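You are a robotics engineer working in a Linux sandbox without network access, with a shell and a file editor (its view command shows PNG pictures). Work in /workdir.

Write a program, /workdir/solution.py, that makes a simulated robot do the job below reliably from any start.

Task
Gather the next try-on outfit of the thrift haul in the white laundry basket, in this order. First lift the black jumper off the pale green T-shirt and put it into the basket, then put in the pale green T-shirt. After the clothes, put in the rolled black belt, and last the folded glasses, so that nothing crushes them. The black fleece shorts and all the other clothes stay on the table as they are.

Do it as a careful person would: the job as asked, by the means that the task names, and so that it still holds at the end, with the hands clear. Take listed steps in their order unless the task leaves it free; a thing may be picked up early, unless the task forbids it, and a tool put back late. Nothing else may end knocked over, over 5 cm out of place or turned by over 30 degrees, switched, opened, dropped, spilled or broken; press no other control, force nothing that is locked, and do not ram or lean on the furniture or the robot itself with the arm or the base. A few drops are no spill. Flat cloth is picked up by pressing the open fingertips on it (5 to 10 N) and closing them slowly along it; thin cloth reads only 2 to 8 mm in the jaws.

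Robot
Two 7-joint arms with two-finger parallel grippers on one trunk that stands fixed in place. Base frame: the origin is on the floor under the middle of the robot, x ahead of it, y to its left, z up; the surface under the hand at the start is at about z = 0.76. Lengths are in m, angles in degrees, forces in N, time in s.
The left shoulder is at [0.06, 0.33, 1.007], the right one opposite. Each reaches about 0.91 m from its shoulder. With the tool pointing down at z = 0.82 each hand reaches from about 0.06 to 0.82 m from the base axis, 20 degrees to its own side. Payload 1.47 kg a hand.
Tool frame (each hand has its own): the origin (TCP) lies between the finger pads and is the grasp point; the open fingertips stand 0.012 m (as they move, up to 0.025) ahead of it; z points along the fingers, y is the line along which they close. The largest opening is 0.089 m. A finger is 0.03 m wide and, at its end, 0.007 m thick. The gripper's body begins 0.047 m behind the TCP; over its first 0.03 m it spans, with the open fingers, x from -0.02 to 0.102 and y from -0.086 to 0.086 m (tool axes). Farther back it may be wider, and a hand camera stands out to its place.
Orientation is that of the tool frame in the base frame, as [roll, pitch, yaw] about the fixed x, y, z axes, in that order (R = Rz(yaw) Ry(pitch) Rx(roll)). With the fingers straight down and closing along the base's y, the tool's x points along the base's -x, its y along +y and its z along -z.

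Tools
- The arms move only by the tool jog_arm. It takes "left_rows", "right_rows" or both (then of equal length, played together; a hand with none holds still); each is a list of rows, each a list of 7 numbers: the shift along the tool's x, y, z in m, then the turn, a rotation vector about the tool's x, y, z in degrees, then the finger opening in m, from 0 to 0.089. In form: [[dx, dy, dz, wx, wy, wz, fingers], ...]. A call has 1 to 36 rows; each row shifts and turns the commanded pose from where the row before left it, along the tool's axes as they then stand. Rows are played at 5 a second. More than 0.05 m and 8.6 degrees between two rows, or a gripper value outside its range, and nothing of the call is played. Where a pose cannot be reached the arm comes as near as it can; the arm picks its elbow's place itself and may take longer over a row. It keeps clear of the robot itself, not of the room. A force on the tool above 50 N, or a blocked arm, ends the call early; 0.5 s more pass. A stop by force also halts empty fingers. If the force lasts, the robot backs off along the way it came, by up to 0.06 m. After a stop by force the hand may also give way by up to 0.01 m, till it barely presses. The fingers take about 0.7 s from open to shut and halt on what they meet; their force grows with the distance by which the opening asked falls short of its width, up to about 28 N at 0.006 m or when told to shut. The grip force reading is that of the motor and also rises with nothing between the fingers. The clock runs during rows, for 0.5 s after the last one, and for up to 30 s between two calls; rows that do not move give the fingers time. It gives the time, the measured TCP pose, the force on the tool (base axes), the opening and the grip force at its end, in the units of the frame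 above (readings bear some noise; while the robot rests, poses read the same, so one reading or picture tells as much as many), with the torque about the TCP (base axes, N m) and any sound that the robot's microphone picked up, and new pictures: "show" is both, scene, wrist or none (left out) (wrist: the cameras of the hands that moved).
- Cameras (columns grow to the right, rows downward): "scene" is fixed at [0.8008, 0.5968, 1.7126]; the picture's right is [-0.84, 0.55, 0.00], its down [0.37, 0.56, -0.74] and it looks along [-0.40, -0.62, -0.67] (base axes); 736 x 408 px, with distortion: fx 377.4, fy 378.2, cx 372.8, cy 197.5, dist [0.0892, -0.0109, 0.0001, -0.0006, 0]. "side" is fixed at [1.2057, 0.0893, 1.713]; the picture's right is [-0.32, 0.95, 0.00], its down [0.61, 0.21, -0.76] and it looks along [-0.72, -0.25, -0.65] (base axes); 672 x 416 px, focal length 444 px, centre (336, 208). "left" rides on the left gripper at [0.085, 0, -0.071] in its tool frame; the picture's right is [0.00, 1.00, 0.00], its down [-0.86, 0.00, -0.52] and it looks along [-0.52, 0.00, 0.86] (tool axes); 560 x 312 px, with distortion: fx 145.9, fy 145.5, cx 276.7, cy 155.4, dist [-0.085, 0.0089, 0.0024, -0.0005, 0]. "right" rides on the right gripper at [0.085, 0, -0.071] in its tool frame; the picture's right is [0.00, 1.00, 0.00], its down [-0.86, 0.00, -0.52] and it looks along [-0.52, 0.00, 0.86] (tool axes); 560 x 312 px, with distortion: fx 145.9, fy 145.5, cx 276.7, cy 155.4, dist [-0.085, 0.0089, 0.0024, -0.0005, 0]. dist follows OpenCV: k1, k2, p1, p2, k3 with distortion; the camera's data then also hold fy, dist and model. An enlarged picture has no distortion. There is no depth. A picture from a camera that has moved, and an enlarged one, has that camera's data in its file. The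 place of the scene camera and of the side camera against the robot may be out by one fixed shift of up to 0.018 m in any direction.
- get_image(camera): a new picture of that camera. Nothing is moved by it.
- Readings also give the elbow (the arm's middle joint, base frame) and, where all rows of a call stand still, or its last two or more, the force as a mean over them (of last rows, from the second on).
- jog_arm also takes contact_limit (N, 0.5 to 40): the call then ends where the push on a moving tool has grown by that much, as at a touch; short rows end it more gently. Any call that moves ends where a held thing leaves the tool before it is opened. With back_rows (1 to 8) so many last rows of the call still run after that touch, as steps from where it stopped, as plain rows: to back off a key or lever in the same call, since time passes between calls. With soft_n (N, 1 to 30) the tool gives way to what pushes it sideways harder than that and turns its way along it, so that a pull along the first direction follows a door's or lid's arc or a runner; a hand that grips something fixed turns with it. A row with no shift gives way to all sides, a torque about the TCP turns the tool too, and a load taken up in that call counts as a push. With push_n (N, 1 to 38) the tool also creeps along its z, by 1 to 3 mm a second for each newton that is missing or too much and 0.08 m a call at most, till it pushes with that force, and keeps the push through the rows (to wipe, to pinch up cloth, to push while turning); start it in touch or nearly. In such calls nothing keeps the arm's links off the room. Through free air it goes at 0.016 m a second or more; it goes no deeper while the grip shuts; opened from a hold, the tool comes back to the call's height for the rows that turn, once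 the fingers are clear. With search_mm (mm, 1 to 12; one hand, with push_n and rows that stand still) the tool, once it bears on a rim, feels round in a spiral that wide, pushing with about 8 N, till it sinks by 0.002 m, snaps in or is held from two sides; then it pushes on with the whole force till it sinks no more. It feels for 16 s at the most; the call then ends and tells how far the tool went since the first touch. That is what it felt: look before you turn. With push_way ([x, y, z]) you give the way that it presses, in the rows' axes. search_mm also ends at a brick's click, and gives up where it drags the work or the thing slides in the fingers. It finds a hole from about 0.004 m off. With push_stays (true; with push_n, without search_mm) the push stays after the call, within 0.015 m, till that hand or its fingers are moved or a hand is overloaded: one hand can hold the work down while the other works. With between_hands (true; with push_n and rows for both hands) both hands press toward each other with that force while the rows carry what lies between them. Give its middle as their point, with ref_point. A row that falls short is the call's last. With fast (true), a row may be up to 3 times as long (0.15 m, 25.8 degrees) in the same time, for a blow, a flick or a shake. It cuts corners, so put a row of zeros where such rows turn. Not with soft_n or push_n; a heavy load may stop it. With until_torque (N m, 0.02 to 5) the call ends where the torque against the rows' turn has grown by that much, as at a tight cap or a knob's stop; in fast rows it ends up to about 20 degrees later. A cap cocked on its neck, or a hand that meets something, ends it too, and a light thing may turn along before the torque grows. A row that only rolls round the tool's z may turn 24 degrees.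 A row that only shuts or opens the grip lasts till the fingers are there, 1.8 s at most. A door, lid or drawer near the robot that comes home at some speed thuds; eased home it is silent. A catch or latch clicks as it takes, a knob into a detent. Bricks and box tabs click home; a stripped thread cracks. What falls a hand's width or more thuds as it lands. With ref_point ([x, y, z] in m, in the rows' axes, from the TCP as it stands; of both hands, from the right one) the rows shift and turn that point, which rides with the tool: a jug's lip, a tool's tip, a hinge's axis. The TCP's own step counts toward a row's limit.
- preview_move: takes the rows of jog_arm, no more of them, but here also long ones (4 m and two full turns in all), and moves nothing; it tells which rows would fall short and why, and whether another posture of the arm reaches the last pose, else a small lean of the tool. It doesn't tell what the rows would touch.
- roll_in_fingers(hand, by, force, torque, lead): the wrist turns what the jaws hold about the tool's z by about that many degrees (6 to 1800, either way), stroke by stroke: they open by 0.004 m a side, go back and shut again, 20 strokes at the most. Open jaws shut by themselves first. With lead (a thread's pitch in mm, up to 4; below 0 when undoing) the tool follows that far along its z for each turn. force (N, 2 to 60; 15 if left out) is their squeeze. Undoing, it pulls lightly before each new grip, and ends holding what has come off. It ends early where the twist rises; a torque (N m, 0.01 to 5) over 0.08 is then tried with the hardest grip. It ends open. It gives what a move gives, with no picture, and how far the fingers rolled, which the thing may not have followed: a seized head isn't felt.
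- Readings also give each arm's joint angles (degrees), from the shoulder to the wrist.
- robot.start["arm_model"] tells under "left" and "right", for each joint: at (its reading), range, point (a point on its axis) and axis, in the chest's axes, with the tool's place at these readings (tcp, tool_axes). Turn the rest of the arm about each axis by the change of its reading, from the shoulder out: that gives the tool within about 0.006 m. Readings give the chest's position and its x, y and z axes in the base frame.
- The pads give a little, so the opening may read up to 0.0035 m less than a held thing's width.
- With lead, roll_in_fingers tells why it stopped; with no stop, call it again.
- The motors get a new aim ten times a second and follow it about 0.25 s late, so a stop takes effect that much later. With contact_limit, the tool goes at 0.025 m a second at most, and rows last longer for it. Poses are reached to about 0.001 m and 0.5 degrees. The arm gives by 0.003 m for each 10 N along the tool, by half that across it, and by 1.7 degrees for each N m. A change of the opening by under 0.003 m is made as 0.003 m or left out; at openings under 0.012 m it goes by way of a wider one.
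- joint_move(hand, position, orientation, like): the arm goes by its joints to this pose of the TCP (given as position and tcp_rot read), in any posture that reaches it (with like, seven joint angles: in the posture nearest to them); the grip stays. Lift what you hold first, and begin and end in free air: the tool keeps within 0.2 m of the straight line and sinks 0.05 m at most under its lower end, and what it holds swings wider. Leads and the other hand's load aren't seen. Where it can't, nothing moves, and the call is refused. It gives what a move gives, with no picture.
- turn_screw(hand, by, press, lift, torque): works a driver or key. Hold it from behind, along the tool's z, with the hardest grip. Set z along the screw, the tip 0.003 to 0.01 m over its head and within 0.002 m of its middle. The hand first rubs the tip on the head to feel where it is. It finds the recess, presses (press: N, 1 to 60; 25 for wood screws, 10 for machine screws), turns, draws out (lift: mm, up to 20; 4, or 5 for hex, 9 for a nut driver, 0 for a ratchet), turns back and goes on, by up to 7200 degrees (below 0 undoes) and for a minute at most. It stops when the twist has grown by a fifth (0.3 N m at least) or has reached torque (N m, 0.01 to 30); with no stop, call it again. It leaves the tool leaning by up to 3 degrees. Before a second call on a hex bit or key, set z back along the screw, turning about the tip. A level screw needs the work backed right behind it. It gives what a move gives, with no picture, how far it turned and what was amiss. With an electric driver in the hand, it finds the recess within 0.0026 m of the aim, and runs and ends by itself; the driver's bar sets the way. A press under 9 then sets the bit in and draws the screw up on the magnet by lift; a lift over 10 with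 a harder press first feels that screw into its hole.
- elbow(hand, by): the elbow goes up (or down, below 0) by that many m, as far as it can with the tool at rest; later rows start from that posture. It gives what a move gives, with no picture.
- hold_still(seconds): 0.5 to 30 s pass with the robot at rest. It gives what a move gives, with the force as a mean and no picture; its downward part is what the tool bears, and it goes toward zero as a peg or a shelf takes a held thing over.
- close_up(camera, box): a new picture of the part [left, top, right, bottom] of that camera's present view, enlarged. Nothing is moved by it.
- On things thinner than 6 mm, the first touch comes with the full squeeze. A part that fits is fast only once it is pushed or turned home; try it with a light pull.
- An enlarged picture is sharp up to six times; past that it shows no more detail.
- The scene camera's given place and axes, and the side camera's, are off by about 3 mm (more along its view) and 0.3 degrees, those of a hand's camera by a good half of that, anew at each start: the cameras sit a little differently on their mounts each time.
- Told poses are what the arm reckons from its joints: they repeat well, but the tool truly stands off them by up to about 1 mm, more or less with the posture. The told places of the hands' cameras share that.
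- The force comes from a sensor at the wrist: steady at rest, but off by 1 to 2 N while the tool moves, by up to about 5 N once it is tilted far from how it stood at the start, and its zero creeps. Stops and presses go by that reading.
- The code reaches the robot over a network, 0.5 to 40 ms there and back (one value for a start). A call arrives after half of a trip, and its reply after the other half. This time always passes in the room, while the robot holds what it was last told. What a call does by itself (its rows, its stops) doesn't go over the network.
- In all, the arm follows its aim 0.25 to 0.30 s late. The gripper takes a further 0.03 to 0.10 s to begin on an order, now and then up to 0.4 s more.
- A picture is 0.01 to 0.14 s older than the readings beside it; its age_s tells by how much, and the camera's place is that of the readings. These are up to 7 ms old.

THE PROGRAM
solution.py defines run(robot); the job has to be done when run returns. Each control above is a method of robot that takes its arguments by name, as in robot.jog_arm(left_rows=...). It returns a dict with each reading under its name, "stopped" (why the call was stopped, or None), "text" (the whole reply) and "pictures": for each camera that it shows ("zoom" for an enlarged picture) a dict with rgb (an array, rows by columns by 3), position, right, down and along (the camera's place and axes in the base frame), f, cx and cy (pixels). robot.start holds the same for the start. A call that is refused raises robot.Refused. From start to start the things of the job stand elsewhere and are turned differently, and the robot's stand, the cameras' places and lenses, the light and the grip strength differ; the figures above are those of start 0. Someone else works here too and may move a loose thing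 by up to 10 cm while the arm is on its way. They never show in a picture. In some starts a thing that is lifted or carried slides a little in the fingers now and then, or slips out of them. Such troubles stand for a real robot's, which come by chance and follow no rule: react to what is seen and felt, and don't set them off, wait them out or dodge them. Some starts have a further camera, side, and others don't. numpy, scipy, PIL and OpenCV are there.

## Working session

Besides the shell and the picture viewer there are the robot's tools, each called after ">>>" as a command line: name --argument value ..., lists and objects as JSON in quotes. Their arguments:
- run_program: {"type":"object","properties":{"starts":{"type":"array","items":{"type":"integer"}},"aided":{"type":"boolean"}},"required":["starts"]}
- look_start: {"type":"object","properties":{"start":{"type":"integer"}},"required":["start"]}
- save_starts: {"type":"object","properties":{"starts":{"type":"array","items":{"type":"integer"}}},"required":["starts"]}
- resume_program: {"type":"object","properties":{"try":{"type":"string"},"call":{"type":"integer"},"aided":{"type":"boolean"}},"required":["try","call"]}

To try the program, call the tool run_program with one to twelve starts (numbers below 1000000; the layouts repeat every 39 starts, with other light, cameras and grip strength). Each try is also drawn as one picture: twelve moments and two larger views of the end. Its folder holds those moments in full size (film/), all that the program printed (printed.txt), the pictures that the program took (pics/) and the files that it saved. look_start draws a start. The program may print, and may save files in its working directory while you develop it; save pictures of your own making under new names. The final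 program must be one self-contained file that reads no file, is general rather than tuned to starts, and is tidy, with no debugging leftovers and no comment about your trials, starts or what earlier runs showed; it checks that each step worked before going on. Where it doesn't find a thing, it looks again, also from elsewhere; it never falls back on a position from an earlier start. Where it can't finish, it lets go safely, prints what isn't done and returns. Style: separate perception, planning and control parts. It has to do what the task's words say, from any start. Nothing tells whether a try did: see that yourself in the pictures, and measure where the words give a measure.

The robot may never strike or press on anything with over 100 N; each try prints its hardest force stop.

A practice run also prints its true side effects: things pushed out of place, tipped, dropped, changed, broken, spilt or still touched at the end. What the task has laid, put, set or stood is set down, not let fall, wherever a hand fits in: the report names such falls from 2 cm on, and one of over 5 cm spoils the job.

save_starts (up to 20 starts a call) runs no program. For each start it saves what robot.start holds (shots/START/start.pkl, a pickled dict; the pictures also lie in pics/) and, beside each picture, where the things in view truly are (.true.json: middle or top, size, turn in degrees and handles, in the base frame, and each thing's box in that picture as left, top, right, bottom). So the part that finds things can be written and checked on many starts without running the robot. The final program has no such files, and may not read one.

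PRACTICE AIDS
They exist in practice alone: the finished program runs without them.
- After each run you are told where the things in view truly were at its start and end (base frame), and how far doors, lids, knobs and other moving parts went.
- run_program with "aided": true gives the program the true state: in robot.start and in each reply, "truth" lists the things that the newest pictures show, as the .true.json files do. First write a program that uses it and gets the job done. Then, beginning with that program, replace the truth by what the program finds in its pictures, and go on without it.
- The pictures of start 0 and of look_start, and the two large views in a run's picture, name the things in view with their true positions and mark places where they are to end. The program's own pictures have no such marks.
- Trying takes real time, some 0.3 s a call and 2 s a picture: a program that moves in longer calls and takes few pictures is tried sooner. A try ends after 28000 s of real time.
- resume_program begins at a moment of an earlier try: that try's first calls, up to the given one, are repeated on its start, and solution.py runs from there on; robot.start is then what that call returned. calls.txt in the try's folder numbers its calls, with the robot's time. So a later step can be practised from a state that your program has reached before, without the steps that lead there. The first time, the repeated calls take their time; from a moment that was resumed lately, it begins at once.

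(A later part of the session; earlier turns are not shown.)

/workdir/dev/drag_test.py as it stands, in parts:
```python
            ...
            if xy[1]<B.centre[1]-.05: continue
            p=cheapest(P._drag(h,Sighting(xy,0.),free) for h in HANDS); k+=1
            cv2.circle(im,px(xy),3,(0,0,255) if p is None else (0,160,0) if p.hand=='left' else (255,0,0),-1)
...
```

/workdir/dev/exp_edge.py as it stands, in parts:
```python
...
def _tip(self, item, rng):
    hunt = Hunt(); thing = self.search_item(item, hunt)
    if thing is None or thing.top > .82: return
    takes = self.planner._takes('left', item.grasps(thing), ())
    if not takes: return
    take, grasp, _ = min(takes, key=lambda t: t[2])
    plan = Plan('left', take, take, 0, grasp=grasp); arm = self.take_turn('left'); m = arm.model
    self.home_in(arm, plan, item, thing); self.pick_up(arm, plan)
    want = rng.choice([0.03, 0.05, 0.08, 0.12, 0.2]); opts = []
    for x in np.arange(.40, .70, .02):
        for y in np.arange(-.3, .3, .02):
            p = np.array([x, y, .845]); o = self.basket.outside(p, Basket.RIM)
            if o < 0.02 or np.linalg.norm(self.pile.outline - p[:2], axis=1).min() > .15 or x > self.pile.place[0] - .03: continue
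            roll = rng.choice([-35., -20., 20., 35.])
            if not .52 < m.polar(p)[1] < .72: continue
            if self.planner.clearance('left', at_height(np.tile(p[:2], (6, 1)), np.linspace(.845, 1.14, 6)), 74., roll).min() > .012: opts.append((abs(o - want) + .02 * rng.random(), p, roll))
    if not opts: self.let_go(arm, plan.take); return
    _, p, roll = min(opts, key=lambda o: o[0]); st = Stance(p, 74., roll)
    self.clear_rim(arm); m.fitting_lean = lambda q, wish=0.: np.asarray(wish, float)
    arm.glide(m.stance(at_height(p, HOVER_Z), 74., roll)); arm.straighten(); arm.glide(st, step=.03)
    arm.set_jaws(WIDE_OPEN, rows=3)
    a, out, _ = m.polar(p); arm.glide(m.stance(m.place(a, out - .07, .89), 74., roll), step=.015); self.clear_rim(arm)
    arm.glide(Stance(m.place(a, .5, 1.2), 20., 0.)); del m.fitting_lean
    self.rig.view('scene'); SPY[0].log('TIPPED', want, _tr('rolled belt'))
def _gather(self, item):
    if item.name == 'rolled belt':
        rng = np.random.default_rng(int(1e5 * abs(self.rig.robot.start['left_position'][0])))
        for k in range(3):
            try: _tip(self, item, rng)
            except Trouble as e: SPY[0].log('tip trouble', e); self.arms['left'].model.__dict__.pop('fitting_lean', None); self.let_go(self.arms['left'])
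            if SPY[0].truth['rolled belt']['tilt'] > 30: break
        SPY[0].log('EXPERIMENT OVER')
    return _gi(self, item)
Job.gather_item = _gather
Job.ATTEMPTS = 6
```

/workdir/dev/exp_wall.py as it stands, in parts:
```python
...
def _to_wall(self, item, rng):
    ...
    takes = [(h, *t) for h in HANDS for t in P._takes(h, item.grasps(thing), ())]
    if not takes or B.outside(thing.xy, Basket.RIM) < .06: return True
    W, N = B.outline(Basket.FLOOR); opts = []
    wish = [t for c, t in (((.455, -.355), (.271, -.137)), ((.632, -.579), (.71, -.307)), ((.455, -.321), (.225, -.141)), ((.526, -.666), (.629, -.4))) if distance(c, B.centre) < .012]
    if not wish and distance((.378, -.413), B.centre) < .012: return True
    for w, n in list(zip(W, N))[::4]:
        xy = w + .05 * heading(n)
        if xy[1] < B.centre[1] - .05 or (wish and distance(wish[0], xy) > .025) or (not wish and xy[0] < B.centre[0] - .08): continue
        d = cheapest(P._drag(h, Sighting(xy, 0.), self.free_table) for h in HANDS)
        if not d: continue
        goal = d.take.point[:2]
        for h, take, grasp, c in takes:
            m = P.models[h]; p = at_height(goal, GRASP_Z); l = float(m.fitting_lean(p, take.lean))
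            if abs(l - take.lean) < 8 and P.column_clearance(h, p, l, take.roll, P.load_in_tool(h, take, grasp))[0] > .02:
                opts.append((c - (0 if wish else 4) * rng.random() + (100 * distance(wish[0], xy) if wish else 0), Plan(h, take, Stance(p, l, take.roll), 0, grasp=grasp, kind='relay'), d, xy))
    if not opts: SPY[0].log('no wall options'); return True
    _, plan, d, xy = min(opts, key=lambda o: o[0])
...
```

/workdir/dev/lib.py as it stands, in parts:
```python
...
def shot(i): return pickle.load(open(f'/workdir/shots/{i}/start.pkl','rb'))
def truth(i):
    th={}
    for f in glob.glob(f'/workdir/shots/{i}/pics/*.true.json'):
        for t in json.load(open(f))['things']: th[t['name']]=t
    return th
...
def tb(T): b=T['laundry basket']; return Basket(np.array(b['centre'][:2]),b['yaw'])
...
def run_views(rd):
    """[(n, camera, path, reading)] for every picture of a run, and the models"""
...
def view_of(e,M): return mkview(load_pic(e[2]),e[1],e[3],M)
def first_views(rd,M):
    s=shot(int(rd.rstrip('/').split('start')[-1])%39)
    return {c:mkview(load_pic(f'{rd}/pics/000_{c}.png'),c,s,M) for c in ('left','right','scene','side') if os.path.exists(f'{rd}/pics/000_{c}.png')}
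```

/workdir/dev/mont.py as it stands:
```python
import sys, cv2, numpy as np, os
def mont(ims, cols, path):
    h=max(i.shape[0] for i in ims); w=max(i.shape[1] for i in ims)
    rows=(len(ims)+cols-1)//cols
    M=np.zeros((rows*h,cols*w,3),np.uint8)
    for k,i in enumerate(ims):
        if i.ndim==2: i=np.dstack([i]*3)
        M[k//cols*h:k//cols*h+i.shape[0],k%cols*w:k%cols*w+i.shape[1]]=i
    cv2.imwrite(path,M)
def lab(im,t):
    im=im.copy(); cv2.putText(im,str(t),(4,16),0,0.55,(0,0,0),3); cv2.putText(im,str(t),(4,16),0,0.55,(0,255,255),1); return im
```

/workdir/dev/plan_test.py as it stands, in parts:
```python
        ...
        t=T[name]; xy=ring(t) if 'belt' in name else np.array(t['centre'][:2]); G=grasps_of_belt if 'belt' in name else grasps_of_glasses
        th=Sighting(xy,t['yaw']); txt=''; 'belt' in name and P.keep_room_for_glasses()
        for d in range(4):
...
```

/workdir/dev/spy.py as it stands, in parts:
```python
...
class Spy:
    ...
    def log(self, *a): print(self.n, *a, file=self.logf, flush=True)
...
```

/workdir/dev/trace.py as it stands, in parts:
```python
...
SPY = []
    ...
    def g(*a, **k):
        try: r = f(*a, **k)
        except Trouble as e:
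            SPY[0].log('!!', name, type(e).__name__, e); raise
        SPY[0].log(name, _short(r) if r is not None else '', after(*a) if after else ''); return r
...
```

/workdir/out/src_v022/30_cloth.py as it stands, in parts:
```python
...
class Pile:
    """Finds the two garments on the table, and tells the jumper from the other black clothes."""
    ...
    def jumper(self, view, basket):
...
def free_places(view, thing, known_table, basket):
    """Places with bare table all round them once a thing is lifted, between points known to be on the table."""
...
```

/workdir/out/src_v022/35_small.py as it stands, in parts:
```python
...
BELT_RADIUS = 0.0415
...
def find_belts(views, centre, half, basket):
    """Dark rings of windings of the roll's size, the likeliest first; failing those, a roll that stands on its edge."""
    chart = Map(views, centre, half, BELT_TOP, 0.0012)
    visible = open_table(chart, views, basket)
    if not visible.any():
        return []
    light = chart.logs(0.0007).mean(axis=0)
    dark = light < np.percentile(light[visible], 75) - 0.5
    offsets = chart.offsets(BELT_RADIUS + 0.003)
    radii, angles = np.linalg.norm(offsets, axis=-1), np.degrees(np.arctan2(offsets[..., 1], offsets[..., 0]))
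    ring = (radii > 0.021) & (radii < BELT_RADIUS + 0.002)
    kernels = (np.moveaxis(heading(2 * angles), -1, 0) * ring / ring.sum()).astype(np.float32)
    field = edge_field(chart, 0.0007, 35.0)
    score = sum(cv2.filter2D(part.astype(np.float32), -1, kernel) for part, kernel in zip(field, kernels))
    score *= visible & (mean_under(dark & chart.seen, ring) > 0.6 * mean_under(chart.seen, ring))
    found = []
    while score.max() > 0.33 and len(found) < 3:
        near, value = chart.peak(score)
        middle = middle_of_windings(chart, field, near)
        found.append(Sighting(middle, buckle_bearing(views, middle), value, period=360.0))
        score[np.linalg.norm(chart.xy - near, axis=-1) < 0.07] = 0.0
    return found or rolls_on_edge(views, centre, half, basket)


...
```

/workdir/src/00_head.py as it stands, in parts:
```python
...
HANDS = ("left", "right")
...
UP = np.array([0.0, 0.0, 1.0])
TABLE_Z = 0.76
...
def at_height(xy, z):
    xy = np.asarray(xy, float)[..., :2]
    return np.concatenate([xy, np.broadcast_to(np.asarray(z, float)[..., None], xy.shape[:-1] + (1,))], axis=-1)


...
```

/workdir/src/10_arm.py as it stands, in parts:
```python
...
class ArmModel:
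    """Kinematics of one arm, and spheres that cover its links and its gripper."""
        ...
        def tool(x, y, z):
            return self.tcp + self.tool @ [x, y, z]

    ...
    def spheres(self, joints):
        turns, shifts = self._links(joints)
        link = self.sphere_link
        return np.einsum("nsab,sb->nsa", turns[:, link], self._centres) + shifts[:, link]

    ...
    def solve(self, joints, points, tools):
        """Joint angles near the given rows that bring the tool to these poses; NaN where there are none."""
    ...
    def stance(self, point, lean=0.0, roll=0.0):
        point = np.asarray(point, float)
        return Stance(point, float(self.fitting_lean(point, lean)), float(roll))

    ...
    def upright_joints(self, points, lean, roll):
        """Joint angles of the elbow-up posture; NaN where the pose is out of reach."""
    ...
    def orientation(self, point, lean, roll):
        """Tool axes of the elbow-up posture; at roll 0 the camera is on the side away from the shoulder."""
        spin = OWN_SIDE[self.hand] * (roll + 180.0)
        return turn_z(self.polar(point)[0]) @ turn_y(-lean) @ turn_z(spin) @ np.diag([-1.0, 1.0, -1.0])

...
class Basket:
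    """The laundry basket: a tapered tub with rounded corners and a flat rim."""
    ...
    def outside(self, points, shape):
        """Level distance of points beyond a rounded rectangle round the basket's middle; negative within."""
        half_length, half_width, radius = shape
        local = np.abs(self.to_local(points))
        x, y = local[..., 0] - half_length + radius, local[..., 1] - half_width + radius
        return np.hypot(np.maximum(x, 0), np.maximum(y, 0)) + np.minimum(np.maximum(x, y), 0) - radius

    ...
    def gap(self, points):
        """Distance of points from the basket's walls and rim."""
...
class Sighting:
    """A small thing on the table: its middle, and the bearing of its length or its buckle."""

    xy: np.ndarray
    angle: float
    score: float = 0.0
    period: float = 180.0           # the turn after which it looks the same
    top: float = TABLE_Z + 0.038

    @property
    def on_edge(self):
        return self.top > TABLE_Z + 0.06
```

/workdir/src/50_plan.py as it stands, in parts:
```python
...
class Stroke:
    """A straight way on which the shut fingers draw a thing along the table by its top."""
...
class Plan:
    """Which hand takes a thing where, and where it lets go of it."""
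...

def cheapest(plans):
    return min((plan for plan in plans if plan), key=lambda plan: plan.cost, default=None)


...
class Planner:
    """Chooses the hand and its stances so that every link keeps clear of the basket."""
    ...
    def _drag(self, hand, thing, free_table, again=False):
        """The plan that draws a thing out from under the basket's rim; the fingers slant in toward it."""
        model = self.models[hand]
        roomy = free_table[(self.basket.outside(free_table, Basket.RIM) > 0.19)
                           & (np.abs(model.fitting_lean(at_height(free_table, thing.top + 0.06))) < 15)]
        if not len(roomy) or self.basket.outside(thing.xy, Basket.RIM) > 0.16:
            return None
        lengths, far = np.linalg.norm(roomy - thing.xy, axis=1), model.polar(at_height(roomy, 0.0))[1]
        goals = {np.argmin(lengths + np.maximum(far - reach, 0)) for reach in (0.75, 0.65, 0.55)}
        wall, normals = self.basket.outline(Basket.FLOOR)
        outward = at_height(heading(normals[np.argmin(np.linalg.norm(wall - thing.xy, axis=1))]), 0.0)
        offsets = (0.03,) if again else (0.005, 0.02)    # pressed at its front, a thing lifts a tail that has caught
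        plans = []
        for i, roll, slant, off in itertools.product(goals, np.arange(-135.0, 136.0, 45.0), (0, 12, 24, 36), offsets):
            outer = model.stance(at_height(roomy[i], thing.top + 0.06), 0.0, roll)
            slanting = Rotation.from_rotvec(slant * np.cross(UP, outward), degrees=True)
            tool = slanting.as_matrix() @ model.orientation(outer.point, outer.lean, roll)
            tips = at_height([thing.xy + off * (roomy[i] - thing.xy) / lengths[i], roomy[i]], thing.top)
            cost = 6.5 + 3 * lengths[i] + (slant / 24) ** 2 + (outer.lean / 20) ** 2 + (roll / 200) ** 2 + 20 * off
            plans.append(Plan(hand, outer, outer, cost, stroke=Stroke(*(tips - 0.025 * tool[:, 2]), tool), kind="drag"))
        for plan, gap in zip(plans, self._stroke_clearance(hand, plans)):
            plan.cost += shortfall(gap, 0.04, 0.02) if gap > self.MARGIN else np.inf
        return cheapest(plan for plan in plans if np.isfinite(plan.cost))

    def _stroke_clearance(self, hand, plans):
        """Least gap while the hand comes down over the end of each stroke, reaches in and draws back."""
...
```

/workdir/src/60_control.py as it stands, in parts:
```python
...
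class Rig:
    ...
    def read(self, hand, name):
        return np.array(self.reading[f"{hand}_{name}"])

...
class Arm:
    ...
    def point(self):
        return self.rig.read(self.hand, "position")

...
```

```bash
cd /workdir; for s in 27; do echo "=== $s"; awk '/gather_garment True pale/{f=1} f' runs/024_start$s/log.txt | grep  "WALL\|PUSHED\|small_thing\|draw\|find_belts\|!!\|NOTE\|STOPPED\|set_down\|grip" | cut -c1-200 | head -70; done; for s in 26 33 28 38 8; do echo "== $s"; grep "PUSHED\|small_thing\|no wall" runs/024_start$s/log.txt | cut -c1-130; done; python dev/gaps.py runs/024_start*
```

```text
=== 27
73 find_belts [S([0.341, 0.032] 156 s0.66)] T([0.322, 0.039, 0.779] 156.0 tilt 1)
73 WALL Plan(left relay ([0.343, 0.03, 0.781] l30 r-3)->([0.46, 0.14, 0.789] l30 r-3) c0.0) Plan(right drag ([0.46, 0.14, 0.858] l0 r-90)->([0.46, 0.14, 0.858] l0 r-90) c10.2) [0.271, -0.137]
77 find_belts [S([0.341, 0.031] 154 s0.74)] T([0.322, 0.039, 0.779] 156.0 tilt 1)
79 find_belts [S([0.342, 0.029] 272 s0.41)] T([0.322, 0.039, 0.779] 156.0 tilt 1)
82 STOPPED stopped in row 4 (left hand): the held thing left the tool; the commanded pose is now the measured one
85 grip  l [0.341, 0.031, 0.781] w0.0891 F0.0 t144
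87 STOPPED stopped in row 9 (left hand): the held thing left the tool; the commanded pose is now the measured one
88 !! set_down Slipped the left hand is empty
95 find_belts [S([0.438, 0.101] 166 s0.72)] T([0.418, 0.106, 0.779] 166.0 tilt 1)
95 WALL Plan(left relay ([0.441, 0.101, 0.781] l0 r17)->([0.48, 0.14, 0.789] l0 r17) c0.0) Plan(right drag ([0.48, 0.14, 0.858] l0 r-90)->([0.48, 0.14, 0.858] l0 r-90) c10.2) [0.271, -0.137]
99 find_belts [S([0.44, 0.101] 162 s0.75)] T([0.418, 0.106, 0.779] 166.0 tilt 1)
101 find_belts [S([0.443, 0.1] 160 s0.62)] T([0.418, 0.106, 0.779] 166.0 tilt 1)
107 grip  l [0.441, 0.1, 0.78] w0.0870 F0.1 t174
116 set_down Plan(left relay ([0.445, 0.099, 0.781] l0 r13)->([0.48, 0.14, 0.789] l0 r17) c0.0) T([0.456, 0.141, 0.779] 176.0 tilt 1)
127 draw True r [0.48, 0.14, 0.852] w0.0204 F0.2 t223
130 PUSHED [0.271, -0.137] T([0.25, -0.132, 0.778] 177.0 tilt 0)
140 find_belts [S([0.271, -0.132] 176 s0.69)] T([0.25, -0.132, 0.778] 177.0 tilt 0)
140 small_thing Plan(right drag ([0.46, 0.14, 0.858] l0 r-90)->([0.46, 0.14, 0.858] l0 r-90) c10.1) 
151 draw True r [0.461, 0.141, 0.856] w0.0201 F-0.1 t279
160 find_belts [S([0.44, 0.129] 158 s0.69)] T([0.42, 0.136, 0.779] 159.0 tilt 1)
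160 small_thing Plan(right basket ([0.443, 0.128, 0.781] l0 r72)->([0.448, -0.397, 0.788] l0 r-60) c2.5) 
166 find_belts [S([0.442, 0.129] 158 s0.74)] T([0.42, 0.136, 0.779] 159.0 tilt 1)
168 find_belts [S([0.446, 0.126] 150 s0.53)] T([0.42, 0.136, 0.779] 159.0 tilt 1)
170 find_belts [S([0.446, 0.127] 150 s0.53)] T([0.42, 0.136, 0.779] 159.0 tilt 1)
176 grip  r [0.445, 0.127, 0.782] w0.0860 F2.5 t312
179 STOPPED stopped in row 7 (right hand): the held thing left the tool; the commanded pose is now the measured one
180 !! set_down Slipped the right hand is empty
189 find_belts [S([0.464, -0.078] 2 s-0.00 EDGE)] T([0.45, -0.07, 0.813] 180.0 tilt 90)
189 small_thing Plan(left drag ([0.48, 0.14, 0.903] l0 r135)->([0.48, 0.14, 0.903] l0 r135) c14.7) 
197 draw True l [0.48, 0.14, 0.903] w0.0197 F-0.3 t360
205 find_belts [S([0.467, -0.074] 0 s-0.00 EDGE)] T([0.45, -0.07, 0.813] 179.0 tilt 90)
205 small_thing Plan(left drag ([0.48, 0.14, 0.903] l0 r135)->([0.48, 0.14, 0.903] l0 r135) c18.9) 
213 draw True l [0.48, 0.141, 0.903] w0.0204 F-0.3 t397
221 find_belts [S([0.468, -0.074] 0 s-0.00 EDGE)] T([0.451, -0.071, 0.813] 179.0 tilt 90)
221 small_thing Plan(left drag ([0.48, 0.14, 0.903] l0 r135)->([0.48, 0.14, 0.903] l0 r135) c22.6) 
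229 draw True l [0.48, 0.139, 0.903] w0.0197 F-0.4 t434
237 find_belts [S([0.468, -0.075] 0 s-0.00 EDGE)] T([0.451, -0.072, 0.813] 179.0 tilt 90)
237 small_thing Plan(left drag ([0.48, 0.14, 0.903] l0 r135)->([0.48, 0.14, 0.903] l0 r135) c26.9) 
245 draw True l [0.48, 0.14, 0.904] w0.0204 F-0.3 t471
253 find_belts [S([0.468, -0.075] 0 s-0.00 EDGE)] T([0.452, -0.072, 0.813] 179.0 tilt 90)
253 small_thing Plan(left drag ([0.48, 0.14, 0.903] l0 r135)->([0.48, 0.14, 0.903] l0 r135) c30.6) 
261 draw True l [0.481, 0.14, 0.904] w0.0197 F-0.1 t508
269 find_belts [S([0.469, -0.075] 0 s-0.00 EDGE)] T([0.452, -0.072, 0.813] 178.0 tilt 90)
269 small_thing Plan(left drag ([0.48, 0.14, 0.903] l0 r135)->([0.48, 0.14, 0.903] l0 r135) c35.0) 
277 draw True l [0.48, 0.14, 0.904] w0.0197 F-0.2 t545
== 26
154 PUSHED [0.71, -0.307] T([0.717, -0.292, 0.779] -23.0 tilt 1)
170 small_thing Plan(right drag ([0.56, -0.08, 0.858] l0 r-45)->([0.56, -0.08, 0.858] l0 r-45) c8.5) 
188 small_thing Plan(right basket ([0.566, -0.087, 0.781] l0 r46)->([0.688, -0.451, 0.788] l0 r60) c1.1) 
213 small_thing Plan(right basket ([0.649, -0.129, 0.781] l0 r51)->([0.688, -0.451, 0.788] l0 r60) c1.3) 
248 small_thing Plan(right basket ([0.413, 0.174, 0.789] l0 r13)->([0.688, -0.451, 0.796] l0 r40) c0.9) 
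== 33
105 PUSHED [0.226, -0.14] T([0.217, -0.141, 0.778] -156.0 tilt 0)
115 small_thing Plan(right drag ([0.38, 0.08, 0.858] l0 r-45)->([0.38, 0.08, 0.858] l0 r-45) c9.9) 
132 small_thing Plan(right basket ([0.355, 0.055, 0.781] l0 r50)->([0.553, -0.371, 0.788] l0 r-40) c1.6) 
155 small_thing Plan(right basket ([0.351, 0.057, 0.781] l0 r53)->([0.553, -0.371, 0.788] l0 r-40) c1.5) 
189 small_thing Plan(right basket ([0.271, 0.215, 0.789] l0 r8)->([0.592, -0.285, 0.796] l0 r60) c0.4) 
== 28
71 no wall options
82 small_thing Plan(right basket ([0.386, -0.164, 0.781] l0 r47)->([0.564, -0.783, 0.788] l0 r-100) c1.4) 
105 small_thing Plan(right basket ([0.43, -0.187, 0.781] l0 r57)->([0.564, -0.783, 0.788] l0 r-100) c1.5) 
139 small_thing Plan(right basket ([0.385, 0.269, 0.789] l0 r69)->([0.564, -0.783, 0.796] l0 r80) c1.2) 
161 small_thing Plan(right basket ([0.416, 0.16, 0.789] l0 r70)->([0.564, -0.783, 0.796] l0 r80) c1.2) 
== 38
104 PUSHED [0.724, -0.223] T([0.69, -0.208, 0.779] -174.0 tilt 1)
120 small_thing Plan(right drag ([0.6, 0.0, 0.858] l0 r-45)->([0.6, 0.0, 0.858] l0 r-45) c8.6) 
138 small_thing Plan(right basket ([0.622, -0.007, 0.781] l0 r16)->([0.631, -0.448, 0.788] l0 r-60) c1.9) 
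174 small_thing Plan(left relay ([0.489, 0.302, 0.789] l0 r-52)->([0.54, 0.02, 0.789] l0 r69) c4.1) 
197 small_thing Plan(right basket ([0.547, 0.021, 0.789] l0 r-0)->([0.637, -0.358, 0.796] l0 r40) c2.1) 
== 8
105 PUSHED [0.581, -0.078] T([0.556, -0.055, 0.779] 175.0 tilt 1)
116 small_thing Plan(left drag ([0.58, 0.14, 0.858] l0 r90)->([0.58, 0.14, 0.858] l0 r90) c8.5) 
132 small_thing Plan(left relay ([0.587, 0.126, 0.781] l0 r7)->([0.48, 0.1, 0.789] l0 r74) c8.0) 
160 small_thing Plan(right basket ([0.48, 0.104, 0.781] l0 r-2)->([0.563, -0.251, 0.788] l0 r100) c1.1) 
195 small_thing Plan(left relay ([0.309, 0.373, 0.789] l0 r17)->([0.4, 0.1, 0.789] l0 r86) c4.0) 
217 small_thing Plan(right basket ([0.403, 0.103, 0.789] l0 r-0)->([0.563, -0.251, 0.796] l0 r-0) c1.2) 
runs/024_start13
runs/024_start16
runs/024_start26
runs/024_start27
runs/024_start28
runs/024_start33
runs/024_start38
runs/024_start8
```

```bash
cd /workdir && python - <<'EOF'
import json
for l in open('runs/024_start27/calls.jsonl'):
    d=json.loads(l)
    if 176<=d['n']<=180 or 191<=d['n']<=198 or 208<=d['n']<=213:
        h='right' if d['n']<185 else 'left'
        print(d['n'],d['tool'],list(d['args']),d.get(h+'_position'),d.get(h+'_tcp_rot'),d.get(h+'_wrist_force'),(d['stopped'] or '')[:40],[ (t['centre'],t['yaw'],t['tilt'],t.get('size')) for t in d.get('truth',[]) if 'belt' in t['name']])
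EOF
python - <<'EOF'
import sys; sys.path.insert(0,'/workdir/dev')
from lib import *
E,M=run_views('/workdir/runs/024_start27')
ims=[]
for e in E:
    if e[0] in (188,189,204,205):
        ims.append(lab(cv2.resize(cv2.imread(e[2]),None,fx=1.4,fy=1.4),str(e[0])))
mont(ims,2,'/workdir/out/a.png')
EOF
```

```text
176 jog_arm [] [0.445, 0.1274, 0.7815] [-179.9, 0.2, -22.2] [0.0, -0.3, 2.5]  [([0.42, 0.139, 0.779], 156.0, 1, [0.124, 0.086, 0.038])]
177 jog_arm [] [0.4441, 0.1269, 0.8507] [-179.9, -0.1, -21.7] [-0.1, 0.7, -1.9]  [([0.419, 0.138, 0.848], 157.0, 0, [0.124, 0.086, 0.038])]
178 jog_arm [] [0.4594, 0.0802, 0.8517] [179.9, 0.1, -26.2] [0.1, 0.5, -2.1]  [([0.435, 0.094, 0.849], 152.0, 0, [0.124, 0.086, 0.038])]
179 jog_arm [] [0.4601, 0.08, 1.0989] [-179.8, 0.0, -26.6] [0.1, 0.5, 0.0] stopped in row 7 (right hand): the held  [([0.435, -0.069, 0.812], 179.0, 89, [0.124, 0.086, 0.038])]
180 hold_still ['seconds'] [0.4602, 0.08, 1.0986] [-179.9, 0.0, -26.5] [0.0, 0.5, 0.1]  [([0.45, -0.07, 0.813], 180.0, 90, [0.124, 0.086, 0.038])]
191 jog_arm [] [0.4802, 0.1402, 1.1402] [-179.8, 0.0, 110.7] [-0.2, -0.1, -0.1]  [([0.45, -0.07, 0.813], 180.0, 90, [0.124, 0.086, 0.038])]
192 jog_arm [] [0.4809, 0.1397, 0.9033] [179.8, 0.1, 110.7] [-0.3, 0.2, -0.1]  [([0.45, -0.07, 0.813], 180.0, 90, [0.124, 0.086, 0.038])]
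193 jog_arm [] [0.4806, 0.1401, 0.9033] [-170.4, 34.5, 113.5] [-0.9, 0.3, -0.3]  [([0.45, -0.07, 0.813], 180.0, 90, [0.124, 0.086, 0.038])]
194 jog_arm ['contact_limit'] [0.4647, -0.0339, 0.8941] [-170.2, 34.9, 113.6] [-0.6, 0.0, -0.1]  [([0.45, -0.07, 0.813], 180.0, 90, [0.124, 0.086, 0.038])]
195 jog_arm ['contact_limit'] [0.4638, -0.0334, 0.864] [-170.2, 34.9, 114.0] [-0.6, 0.6, 0.0] stopped in row 8 (left hand): the force  [([0.45, -0.07, 0.813], 180.0, 90, [0.124, 0.086, 0.038])]
196 jog_arm ['push_n', 'push_way'] [0.4784, 0.1552, 0.8114] [-170.2, 34.9, 114.1] [-0.6, 0.1, -0.2]  [([0.45, -0.07, 0.813], 179.0, 90, [0.124, 0.086, 0.038])]
197 jog_arm [] [0.4801, 0.1395, 0.903] [179.6, 0.2, 110.2] [-0.6, 0.0, -0.3]  [([0.45, -0.07, 0.813], 179.0, 90, [0.124, 0.086, 0.038])]
198 jog_arm [] [0.481, 0.1404, 1.1397] [-179.9, 0.0, 110.7] [-0.4, 0.0, -0.7]  [([0.45, -0.07, 0.813], 179.0, 90, [0.124, 0.086, 0.038])]
208 jog_arm [] [0.4802, 0.1404, 0.9025] [180.0, -0.1, 110.7] [-0.6, 0.0, -0.1]  [([0.45, -0.07, 0.813], 179.0, 90, [0.124, 0.086, 0.038])]
209 jog_arm [] [0.4806, 0.1402, 0.9037] [-170.3, 35.0, 113.8] [-0.6, 0.0, -0.1]  [([0.45, -0.07, 0.813], 179.0, 90, [0.124, 0.086, 0.038])]
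210 jog_arm ['contact_limit'] [0.4665, -0.0389, 0.8922] [-170.3, 34.9, 113.8] [-0.4, 0.1, -0.2]  [([0.45, -0.07, 0.813], 179.0, 90, [0.124, 0.086, 0.038])]
211 jog_arm ['contact_limit'] [0.4671, -0.0379, 0.8673] [-170.5, 34.5, 113.7] [-0.4, 0.8, -0.3] stopped in row 7 (left hand): the force  [([0.45, -0.071, 0.813], 179.0, 90, [0.124, 0.086, 0.038])]
212 jog_arm ['push_n', 'push_way'] [0.4785, 0.1538, 0.8119] [-170.5, 34.7, 113.6] [-0.6, 0.0, -0.2]  [([0.451, -0.071, 0.813], 179.0, 90, [0.124, 0.086, 0.038])]
213 jog_arm [] [0.4803, 0.1408, 0.9032] [-179.8, 0.2, 110.5] [-0.3, -0.1, -0.3]  [([0.451, -0.071, 0.813], 179.0, 90, [0.124, 0.086, 0.038])]
```

View /workdir/out/a.png

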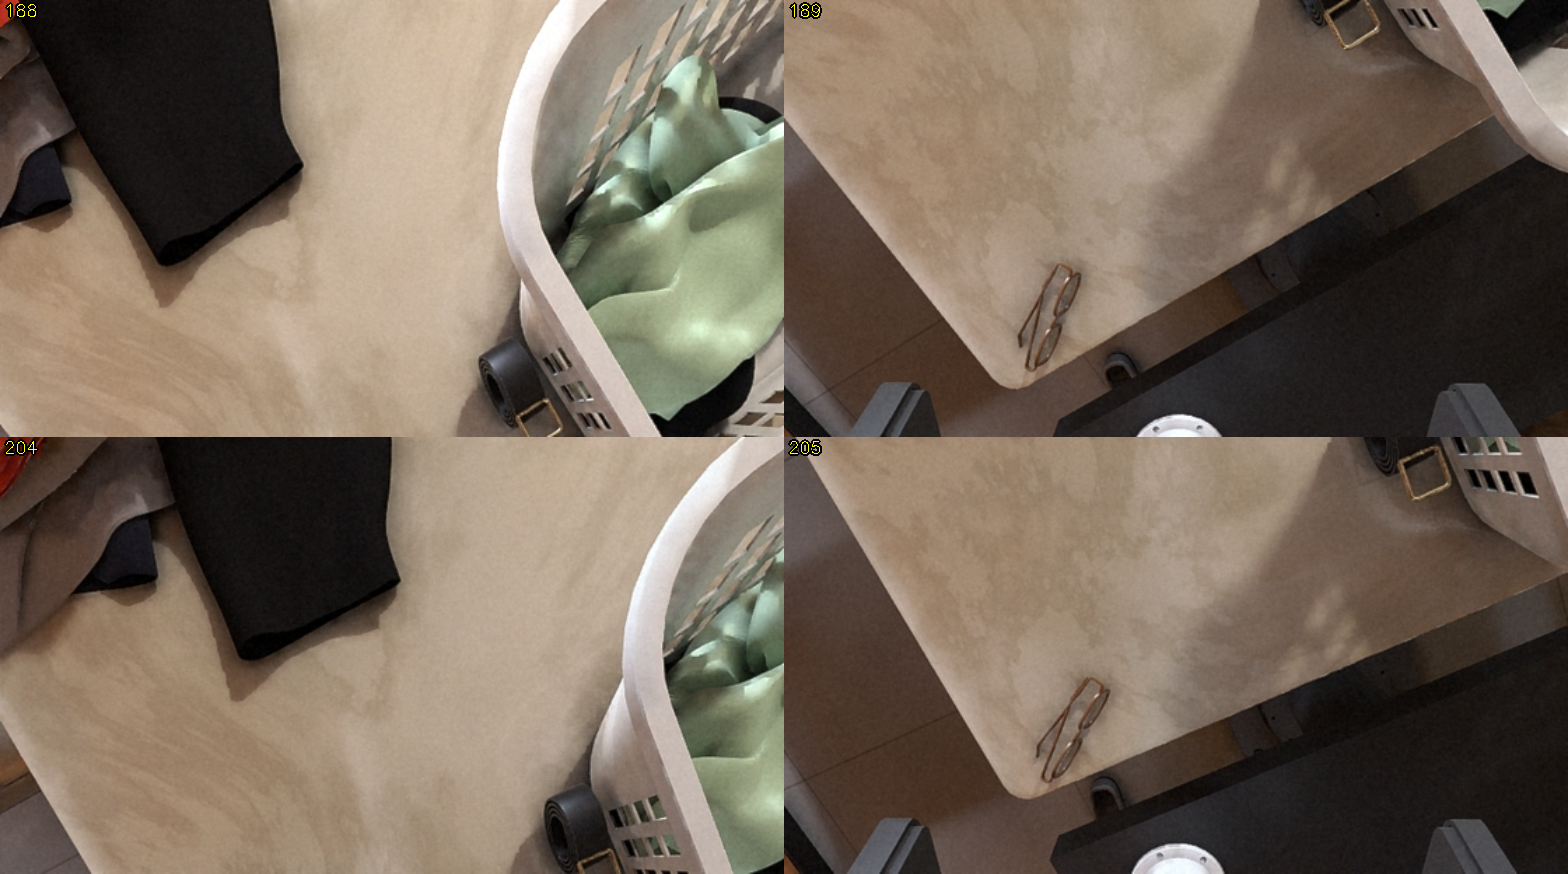

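```bash
cd /workdir && python - <<'EOF'
def sub(p,old,new):
    s=open(p).read(); assert s.count(old)==1,(p,old,s.count(old)); open(p,'w').write(s.replace(old,new))
sub('src/10_arm.py','''    top: float = TABLE_Z + 0.038
''','''    top: float = TABLE_Z + 0.038
    half_width: float = 0.02
''')
sub('src/35_small.py','value, period=360.0))','value, period=360.0, half_width=BELT_RADIUS))')
p='src/50_plan.py'
sub(p,'''        offsets = (0.03,) if again else (0.005, 0.02)    # pressed at its front, a thing lifts a tail that has caught
        plans = []
        for i, roll, slant, off in itertools.product(goals, np.arange(-135.0, 136.0, 45.0), (0, 12, 24, 36), offsets):
''','''        shares = (0.7,) if again else (0.1, 0.4, 0.7)    # pressed at its front, a thing lifts a tail that has caught
        plans = []
        for i, roll, slant, share in itertools.product(goals, np.arange(-135.0, 136.0, 45.0), (0, 12, 24, 36), shares):
''')
sub(p,'''            tips = at_height([thing.xy + off * (roomy[i] - thing.xy) / lengths[i], roomy[i]], thing.top)
            cost = 6.5 + 3 * lengths[i] + (slant / 24) ** 2 + (outer.lean / 20) ** 2 + (roll / 200) ** 2 + 20 * off
            plans.append(Plan(hand, outer, outer, cost, stroke=Stroke(*(tips - 0.025 * tool[:, 2]), tool), kind="drag"))
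''','''            touch = thing.xy + share * thing.half_width * (roomy[i] - thing.xy) / lengths[i]
            stroke = Stroke(*(at_height([touch, roomy[i]], thing.top) - lowest_fingertip(tool)), tool)
            cost = 6.5 + 3 * lengths[i] + share + (slant / 24) ** 2 + (outer.lean / 20) ** 2 + (roll / 200) ** 2
            plans.append(Plan(hand, outer, outer, cost, stroke=stroke, kind="drag"))
''')
sub(p,'''def cheapest(plans):''','''def lowest_fingertip(tool):
    """From the TCP to the point at which the nearly shut fingers first meet a level top."""
    return tool @ [*(0.015 * np.clip(-10 * tool[2, :2], -1, 1)), 0.025]


def cheapest(plans):''')
sub('dev/drag_test.py','Sighting(xy,0.)','Sighting(xy,0.,half_width=.0415)')
sub('dev/exp_wall.py','Sighting(xy, 0.)','Sighting(xy, 0., half_width=.0415)')
sub('dev/plan_test.py',"th=Sighting(xy,t['yaw']);","th=Sighting(xy,t['yaw'],half_width=.0415 if 'belt' in name else .02);")
EOF
awk 'length>120{print FILENAME": "FNR}' src/*.py
cat > /tmp/t27.py <<'EOF'
import sys,time; sys.path.insert(0,'/workdir/dev')
from lib import *
rd='/workdir/runs/024_start27'
E,M=run_views(rd); B=tb(truth(27)); P=Planner(M,B)
pile=Pile(); pile.jumper(first_views(rd,M)['left'],B)
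th=Sighting(np.array([.467,-.074]),0.,top=TABLE_Z+.083)
print(B.outside(th.xy,Basket.RIM),B.outside(th.xy,Basket.FLOOR))
for e in E:
    if e[0] in (187,203):
        v=view_of(e,M); free=free_places(v,th,pile.outline,B)
        for h in HANDS:
            for ag in (0,1):
                t=time.time(); p=P._drag(h,th,free,ag); print(h,ag,p and (p.take,p.cost,p.stroke.start.round(3),p.stroke.tool[:,2].round(2),P._stroke_clearance(h,[p])),round(time.time()-t,2))
EOF
python /tmp/t27.py;  python dev/drag_test.py 1 2 8 26 27 28 38 13 33 0
```

```text
-0.012556963509650243 0.04744303649034973
left 0 None 0.05
left 1 None 0.03
right 0 None 0.04
right 1 None 0.02
left 0 None 0.05
left 1 None 0.03
right 0 None 0.04
right 1 None 0.02
```

View /workdir/out/a.png

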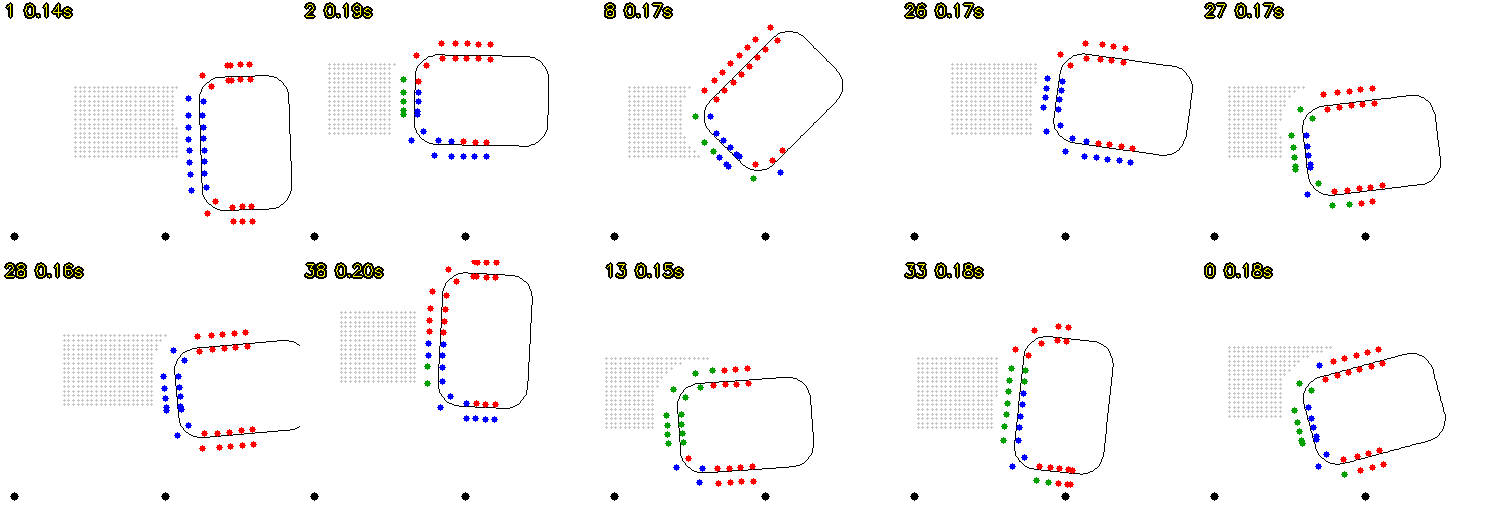

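```bash
cd /workdir && cat > /tmp/t27b.py <<'EOF'
import sys,time; sys.path.insert(0,'/workdir/dev')
from lib import *
s=shot(27); M={h:ArmModel(h,s) for h in HANDS}; B=tb(truth(27)); P=Planner(M,B)
th=Sighting(np.array([.467,-.074]),0.,top=TABLE_Z+.083); goal=np.array([.48,.14]); outward=np.array([-.122,.993,0])
for hand in HANDS:
  m=M[hand]
  for slant in (24,36,48,60):
    o=[]
    for roll in np.arange(-135.,136,22.5):
        outer=m.stance(at_height(goal,th.top+.06),0,roll)
        tool=Rotation.from_rotvec(slant*np.cross(UP,outward),degrees=True).as_matrix()@m.orientation(outer.point,outer.lean,roll)
        st=Stroke(*(at_height([th.xy+.008*outward[:2],goal],th.top)-lowest_fingertip(tool)),tool)
        j=m.upright_joints(outer.point[None],outer.lean,roll)
        for a in (outer.point,st.start+.04*UP): j=m.solve(j,a[None],tool[None]) if not np.isnan(j).any() else j
        if np.isnan(j).any(): o.append('  --  '); continue
        c=m.spheres(j)[0]; g=B.gap(c)-m.sphere_radius; k=g.argmin(); o.append('%3.0f/%2d'%(1000*g[k],1000*m.sphere_radius[k]))
    print(hand,slant,' '.join(o))
EOF
python /tmp/t27b.py
```

```text
left 24 -16/30 -30/30 -30/30 -29/30 -30/30 -30/30 -28/30 -13/25 -15/45 -19/25 -24/30 -23/30 -24/30
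left 36   --   -23/30 -30/30 -30/30 -30/30 -30/30 -16/30 -17/25 -17/25 -15/16  -5/16   1/30   0/30
left 48   --     --    -9/30 -14/30 -14/30  -7/30  -7/25 -12/25 -12/25  -6/16   5/16  22/16  17/16
left 60   --     --    15/16  15/30  15/30  13/16   6/16   4/16   4/16   7/16  15/16  29/16  25/16
right 24   --     --     --     --     --     --     --     --     --     --     --     --     --  
right 36   --     --     --     --     --     --     --     --     --     --     --     --     --  
right 48   --     --     --     --     --     --     --     --     --     --     --     --     --  
right 60   --     --     --     --     --     --     --     --     --     --     --     --     --  
```

```bash
cd /workdir && python - <<'EOF'
def sub(p,old,new):
    s=open(p).read(); assert s.count(old)==1,(p,old,s.count(old)); open(p,'w').write(s.replace(old,new))
p='src/50_plan.py'
sub(p,'''        plans = []
        for i, roll, slant, share in itertools.product(goals, np.arange(-135.0, 136.0, 45.0), (0, 12, 24, 36), shares):
''','''        slants = (0, 12, 24, 36, 48) if thing.on_edge else (0, 12, 24, 36)
        plans = []
        for i, roll, slant, share in itertools.product(goals, np.arange(-135.0, 136.0, 22.5), slants, shares):
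''')
sub(p,'''        shares = (0.7,) if again else (0.1, 0.4, 0.7)    # pressed at its front, a thing lifts a tail that has caught
''','''        shares = (0.1, 0.4) if thing.on_edge else (0.7,) if again else (0.1, 0.4, 0.7)
''')
sub(p,'''        """The plan that draws a thing out from under the basket's rim; the fingers slant in toward it."""
''','''        """The plan that draws a thing out from under the basket's rim; the fingers slant in toward it.

        Drawn again, it is pressed near its front, which lifts a tail that may have caught on the table's edge.
        """
''')
s=open('dev/exp_edge.py').read()
s=s.replace("want = rng.choice([0.03, 0.05, 0.08, 0.12, 0.2])","want = 0.02")
s=s.replace("        SPY[0].log('EXPERIMENT OVER')\n","""        SPY[0].log('EXPERIMENT OVER')
        P = self.planner; st = P.small_thing
        def forced(thing, grasps, free, failed=(), detours=0):
            p = cheapest(P._drag(h, thing, free) for h in HANDS) if thing.on_edge and detours < 3 else None
            return p or st(thing, grasps, free, failed, detours)
        P.small_thing = forced
""")
open('dev/exp_edge2.py','w').write(s)
EOF
awk 'length>120{print FILENAME": "FNR}' src/*.py; python /tmp/t27.py; grep -h "TIPPED" runs/02[01]_start*/log.txt; ls -d runs/02[01]*
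cat src/*.py dev/spy.py dev/trace.py dev/exp_edge2.py > solution.py
```

```text
-0.012556963509650243 0.04744303649034973
left 0 (Stance(point=array([0.48 , 0.14 , 0.903]), lean=0.0, roll=112.5), np.float64(12.644190522089222), array([ 0.479, -0.057,  0.872]), array([ 0.09, -0.74, -0.67]), array([0.02228446])) 0.1
left 1 (Stance(point=array([0.48 , 0.14 , 0.903]), lean=0.0, roll=112.5), np.float64(12.644190522089222), array([ 0.479, -0.057,  0.872]), array([ 0.09, -0.74, -0.67]), array([0.02228446])) 0.1
right 0 None 0.06
right 1 None 0.06
left 0 (Stance(point=array([0.48 , 0.14 , 0.903]), lean=0.0, roll=112.5), np.float64(12.644190522089222), array([ 0.479, -0.057,  0.872]), array([ 0.09, -0.74, -0.67]), array([0.02228446])) 0.1
left 1 (Stance(point=array([0.48 , 0.14 , 0.903]), lean=0.0, roll=112.5), np.float64(12.644190522089222), array([ 0.479, -0.057,  0.872]), array([ 0.09, -0.74, -0.67]), array([0.02228446])) 0.1
right 0 None 0.06
right 1 None 0.06
92 TIPPED 0.05 T([0.473, 0.032, 1.197] -46.0 tilt 15)
90 TIPPED 0.03 T([0.445, -0.032, 0.819] 46.0 tilt 90)
102 TIPPED 0.2 T([0.632, -0.171, 0.779] -69.0 tilt 1)
129 TIPPED 0.08 T([0.581, -0.224, 0.779] -33.0 tilt 1)
90 TIPPED 0.08 T([0.546, -0.161, 0.779] -55.0 tilt 1)
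89 TIPPED 0.03 T([0.486, -0.034, 0.779] -163.0 tilt 1)
89 TIPPED 0.05 T([0.464, 0.006, 1.202] -29.0 tilt 20)
90 TIPPED 0.03 T([0.446, -0.03, 0.819] 46.0 tilt 90)
90 TIPPED 0.12 T([0.563, -0.012, 0.779] -36.0 tilt 1)
117 TIPPED 0.2 T([0.587, 0.047, 0.779] -38.0 tilt 1)
144 TIPPED 0.05 T([0.538, -0.081, 0.779] -59.0 tilt 1)
runs/020_start0
runs/020_start16
runs/020_start20
runs/020_start25
runs/020_start26
runs/020_start3
runs/020_start34
runs/020_start7
runs/021_start13
runs/021_start16
runs/021_start20
runs/021_start55
```

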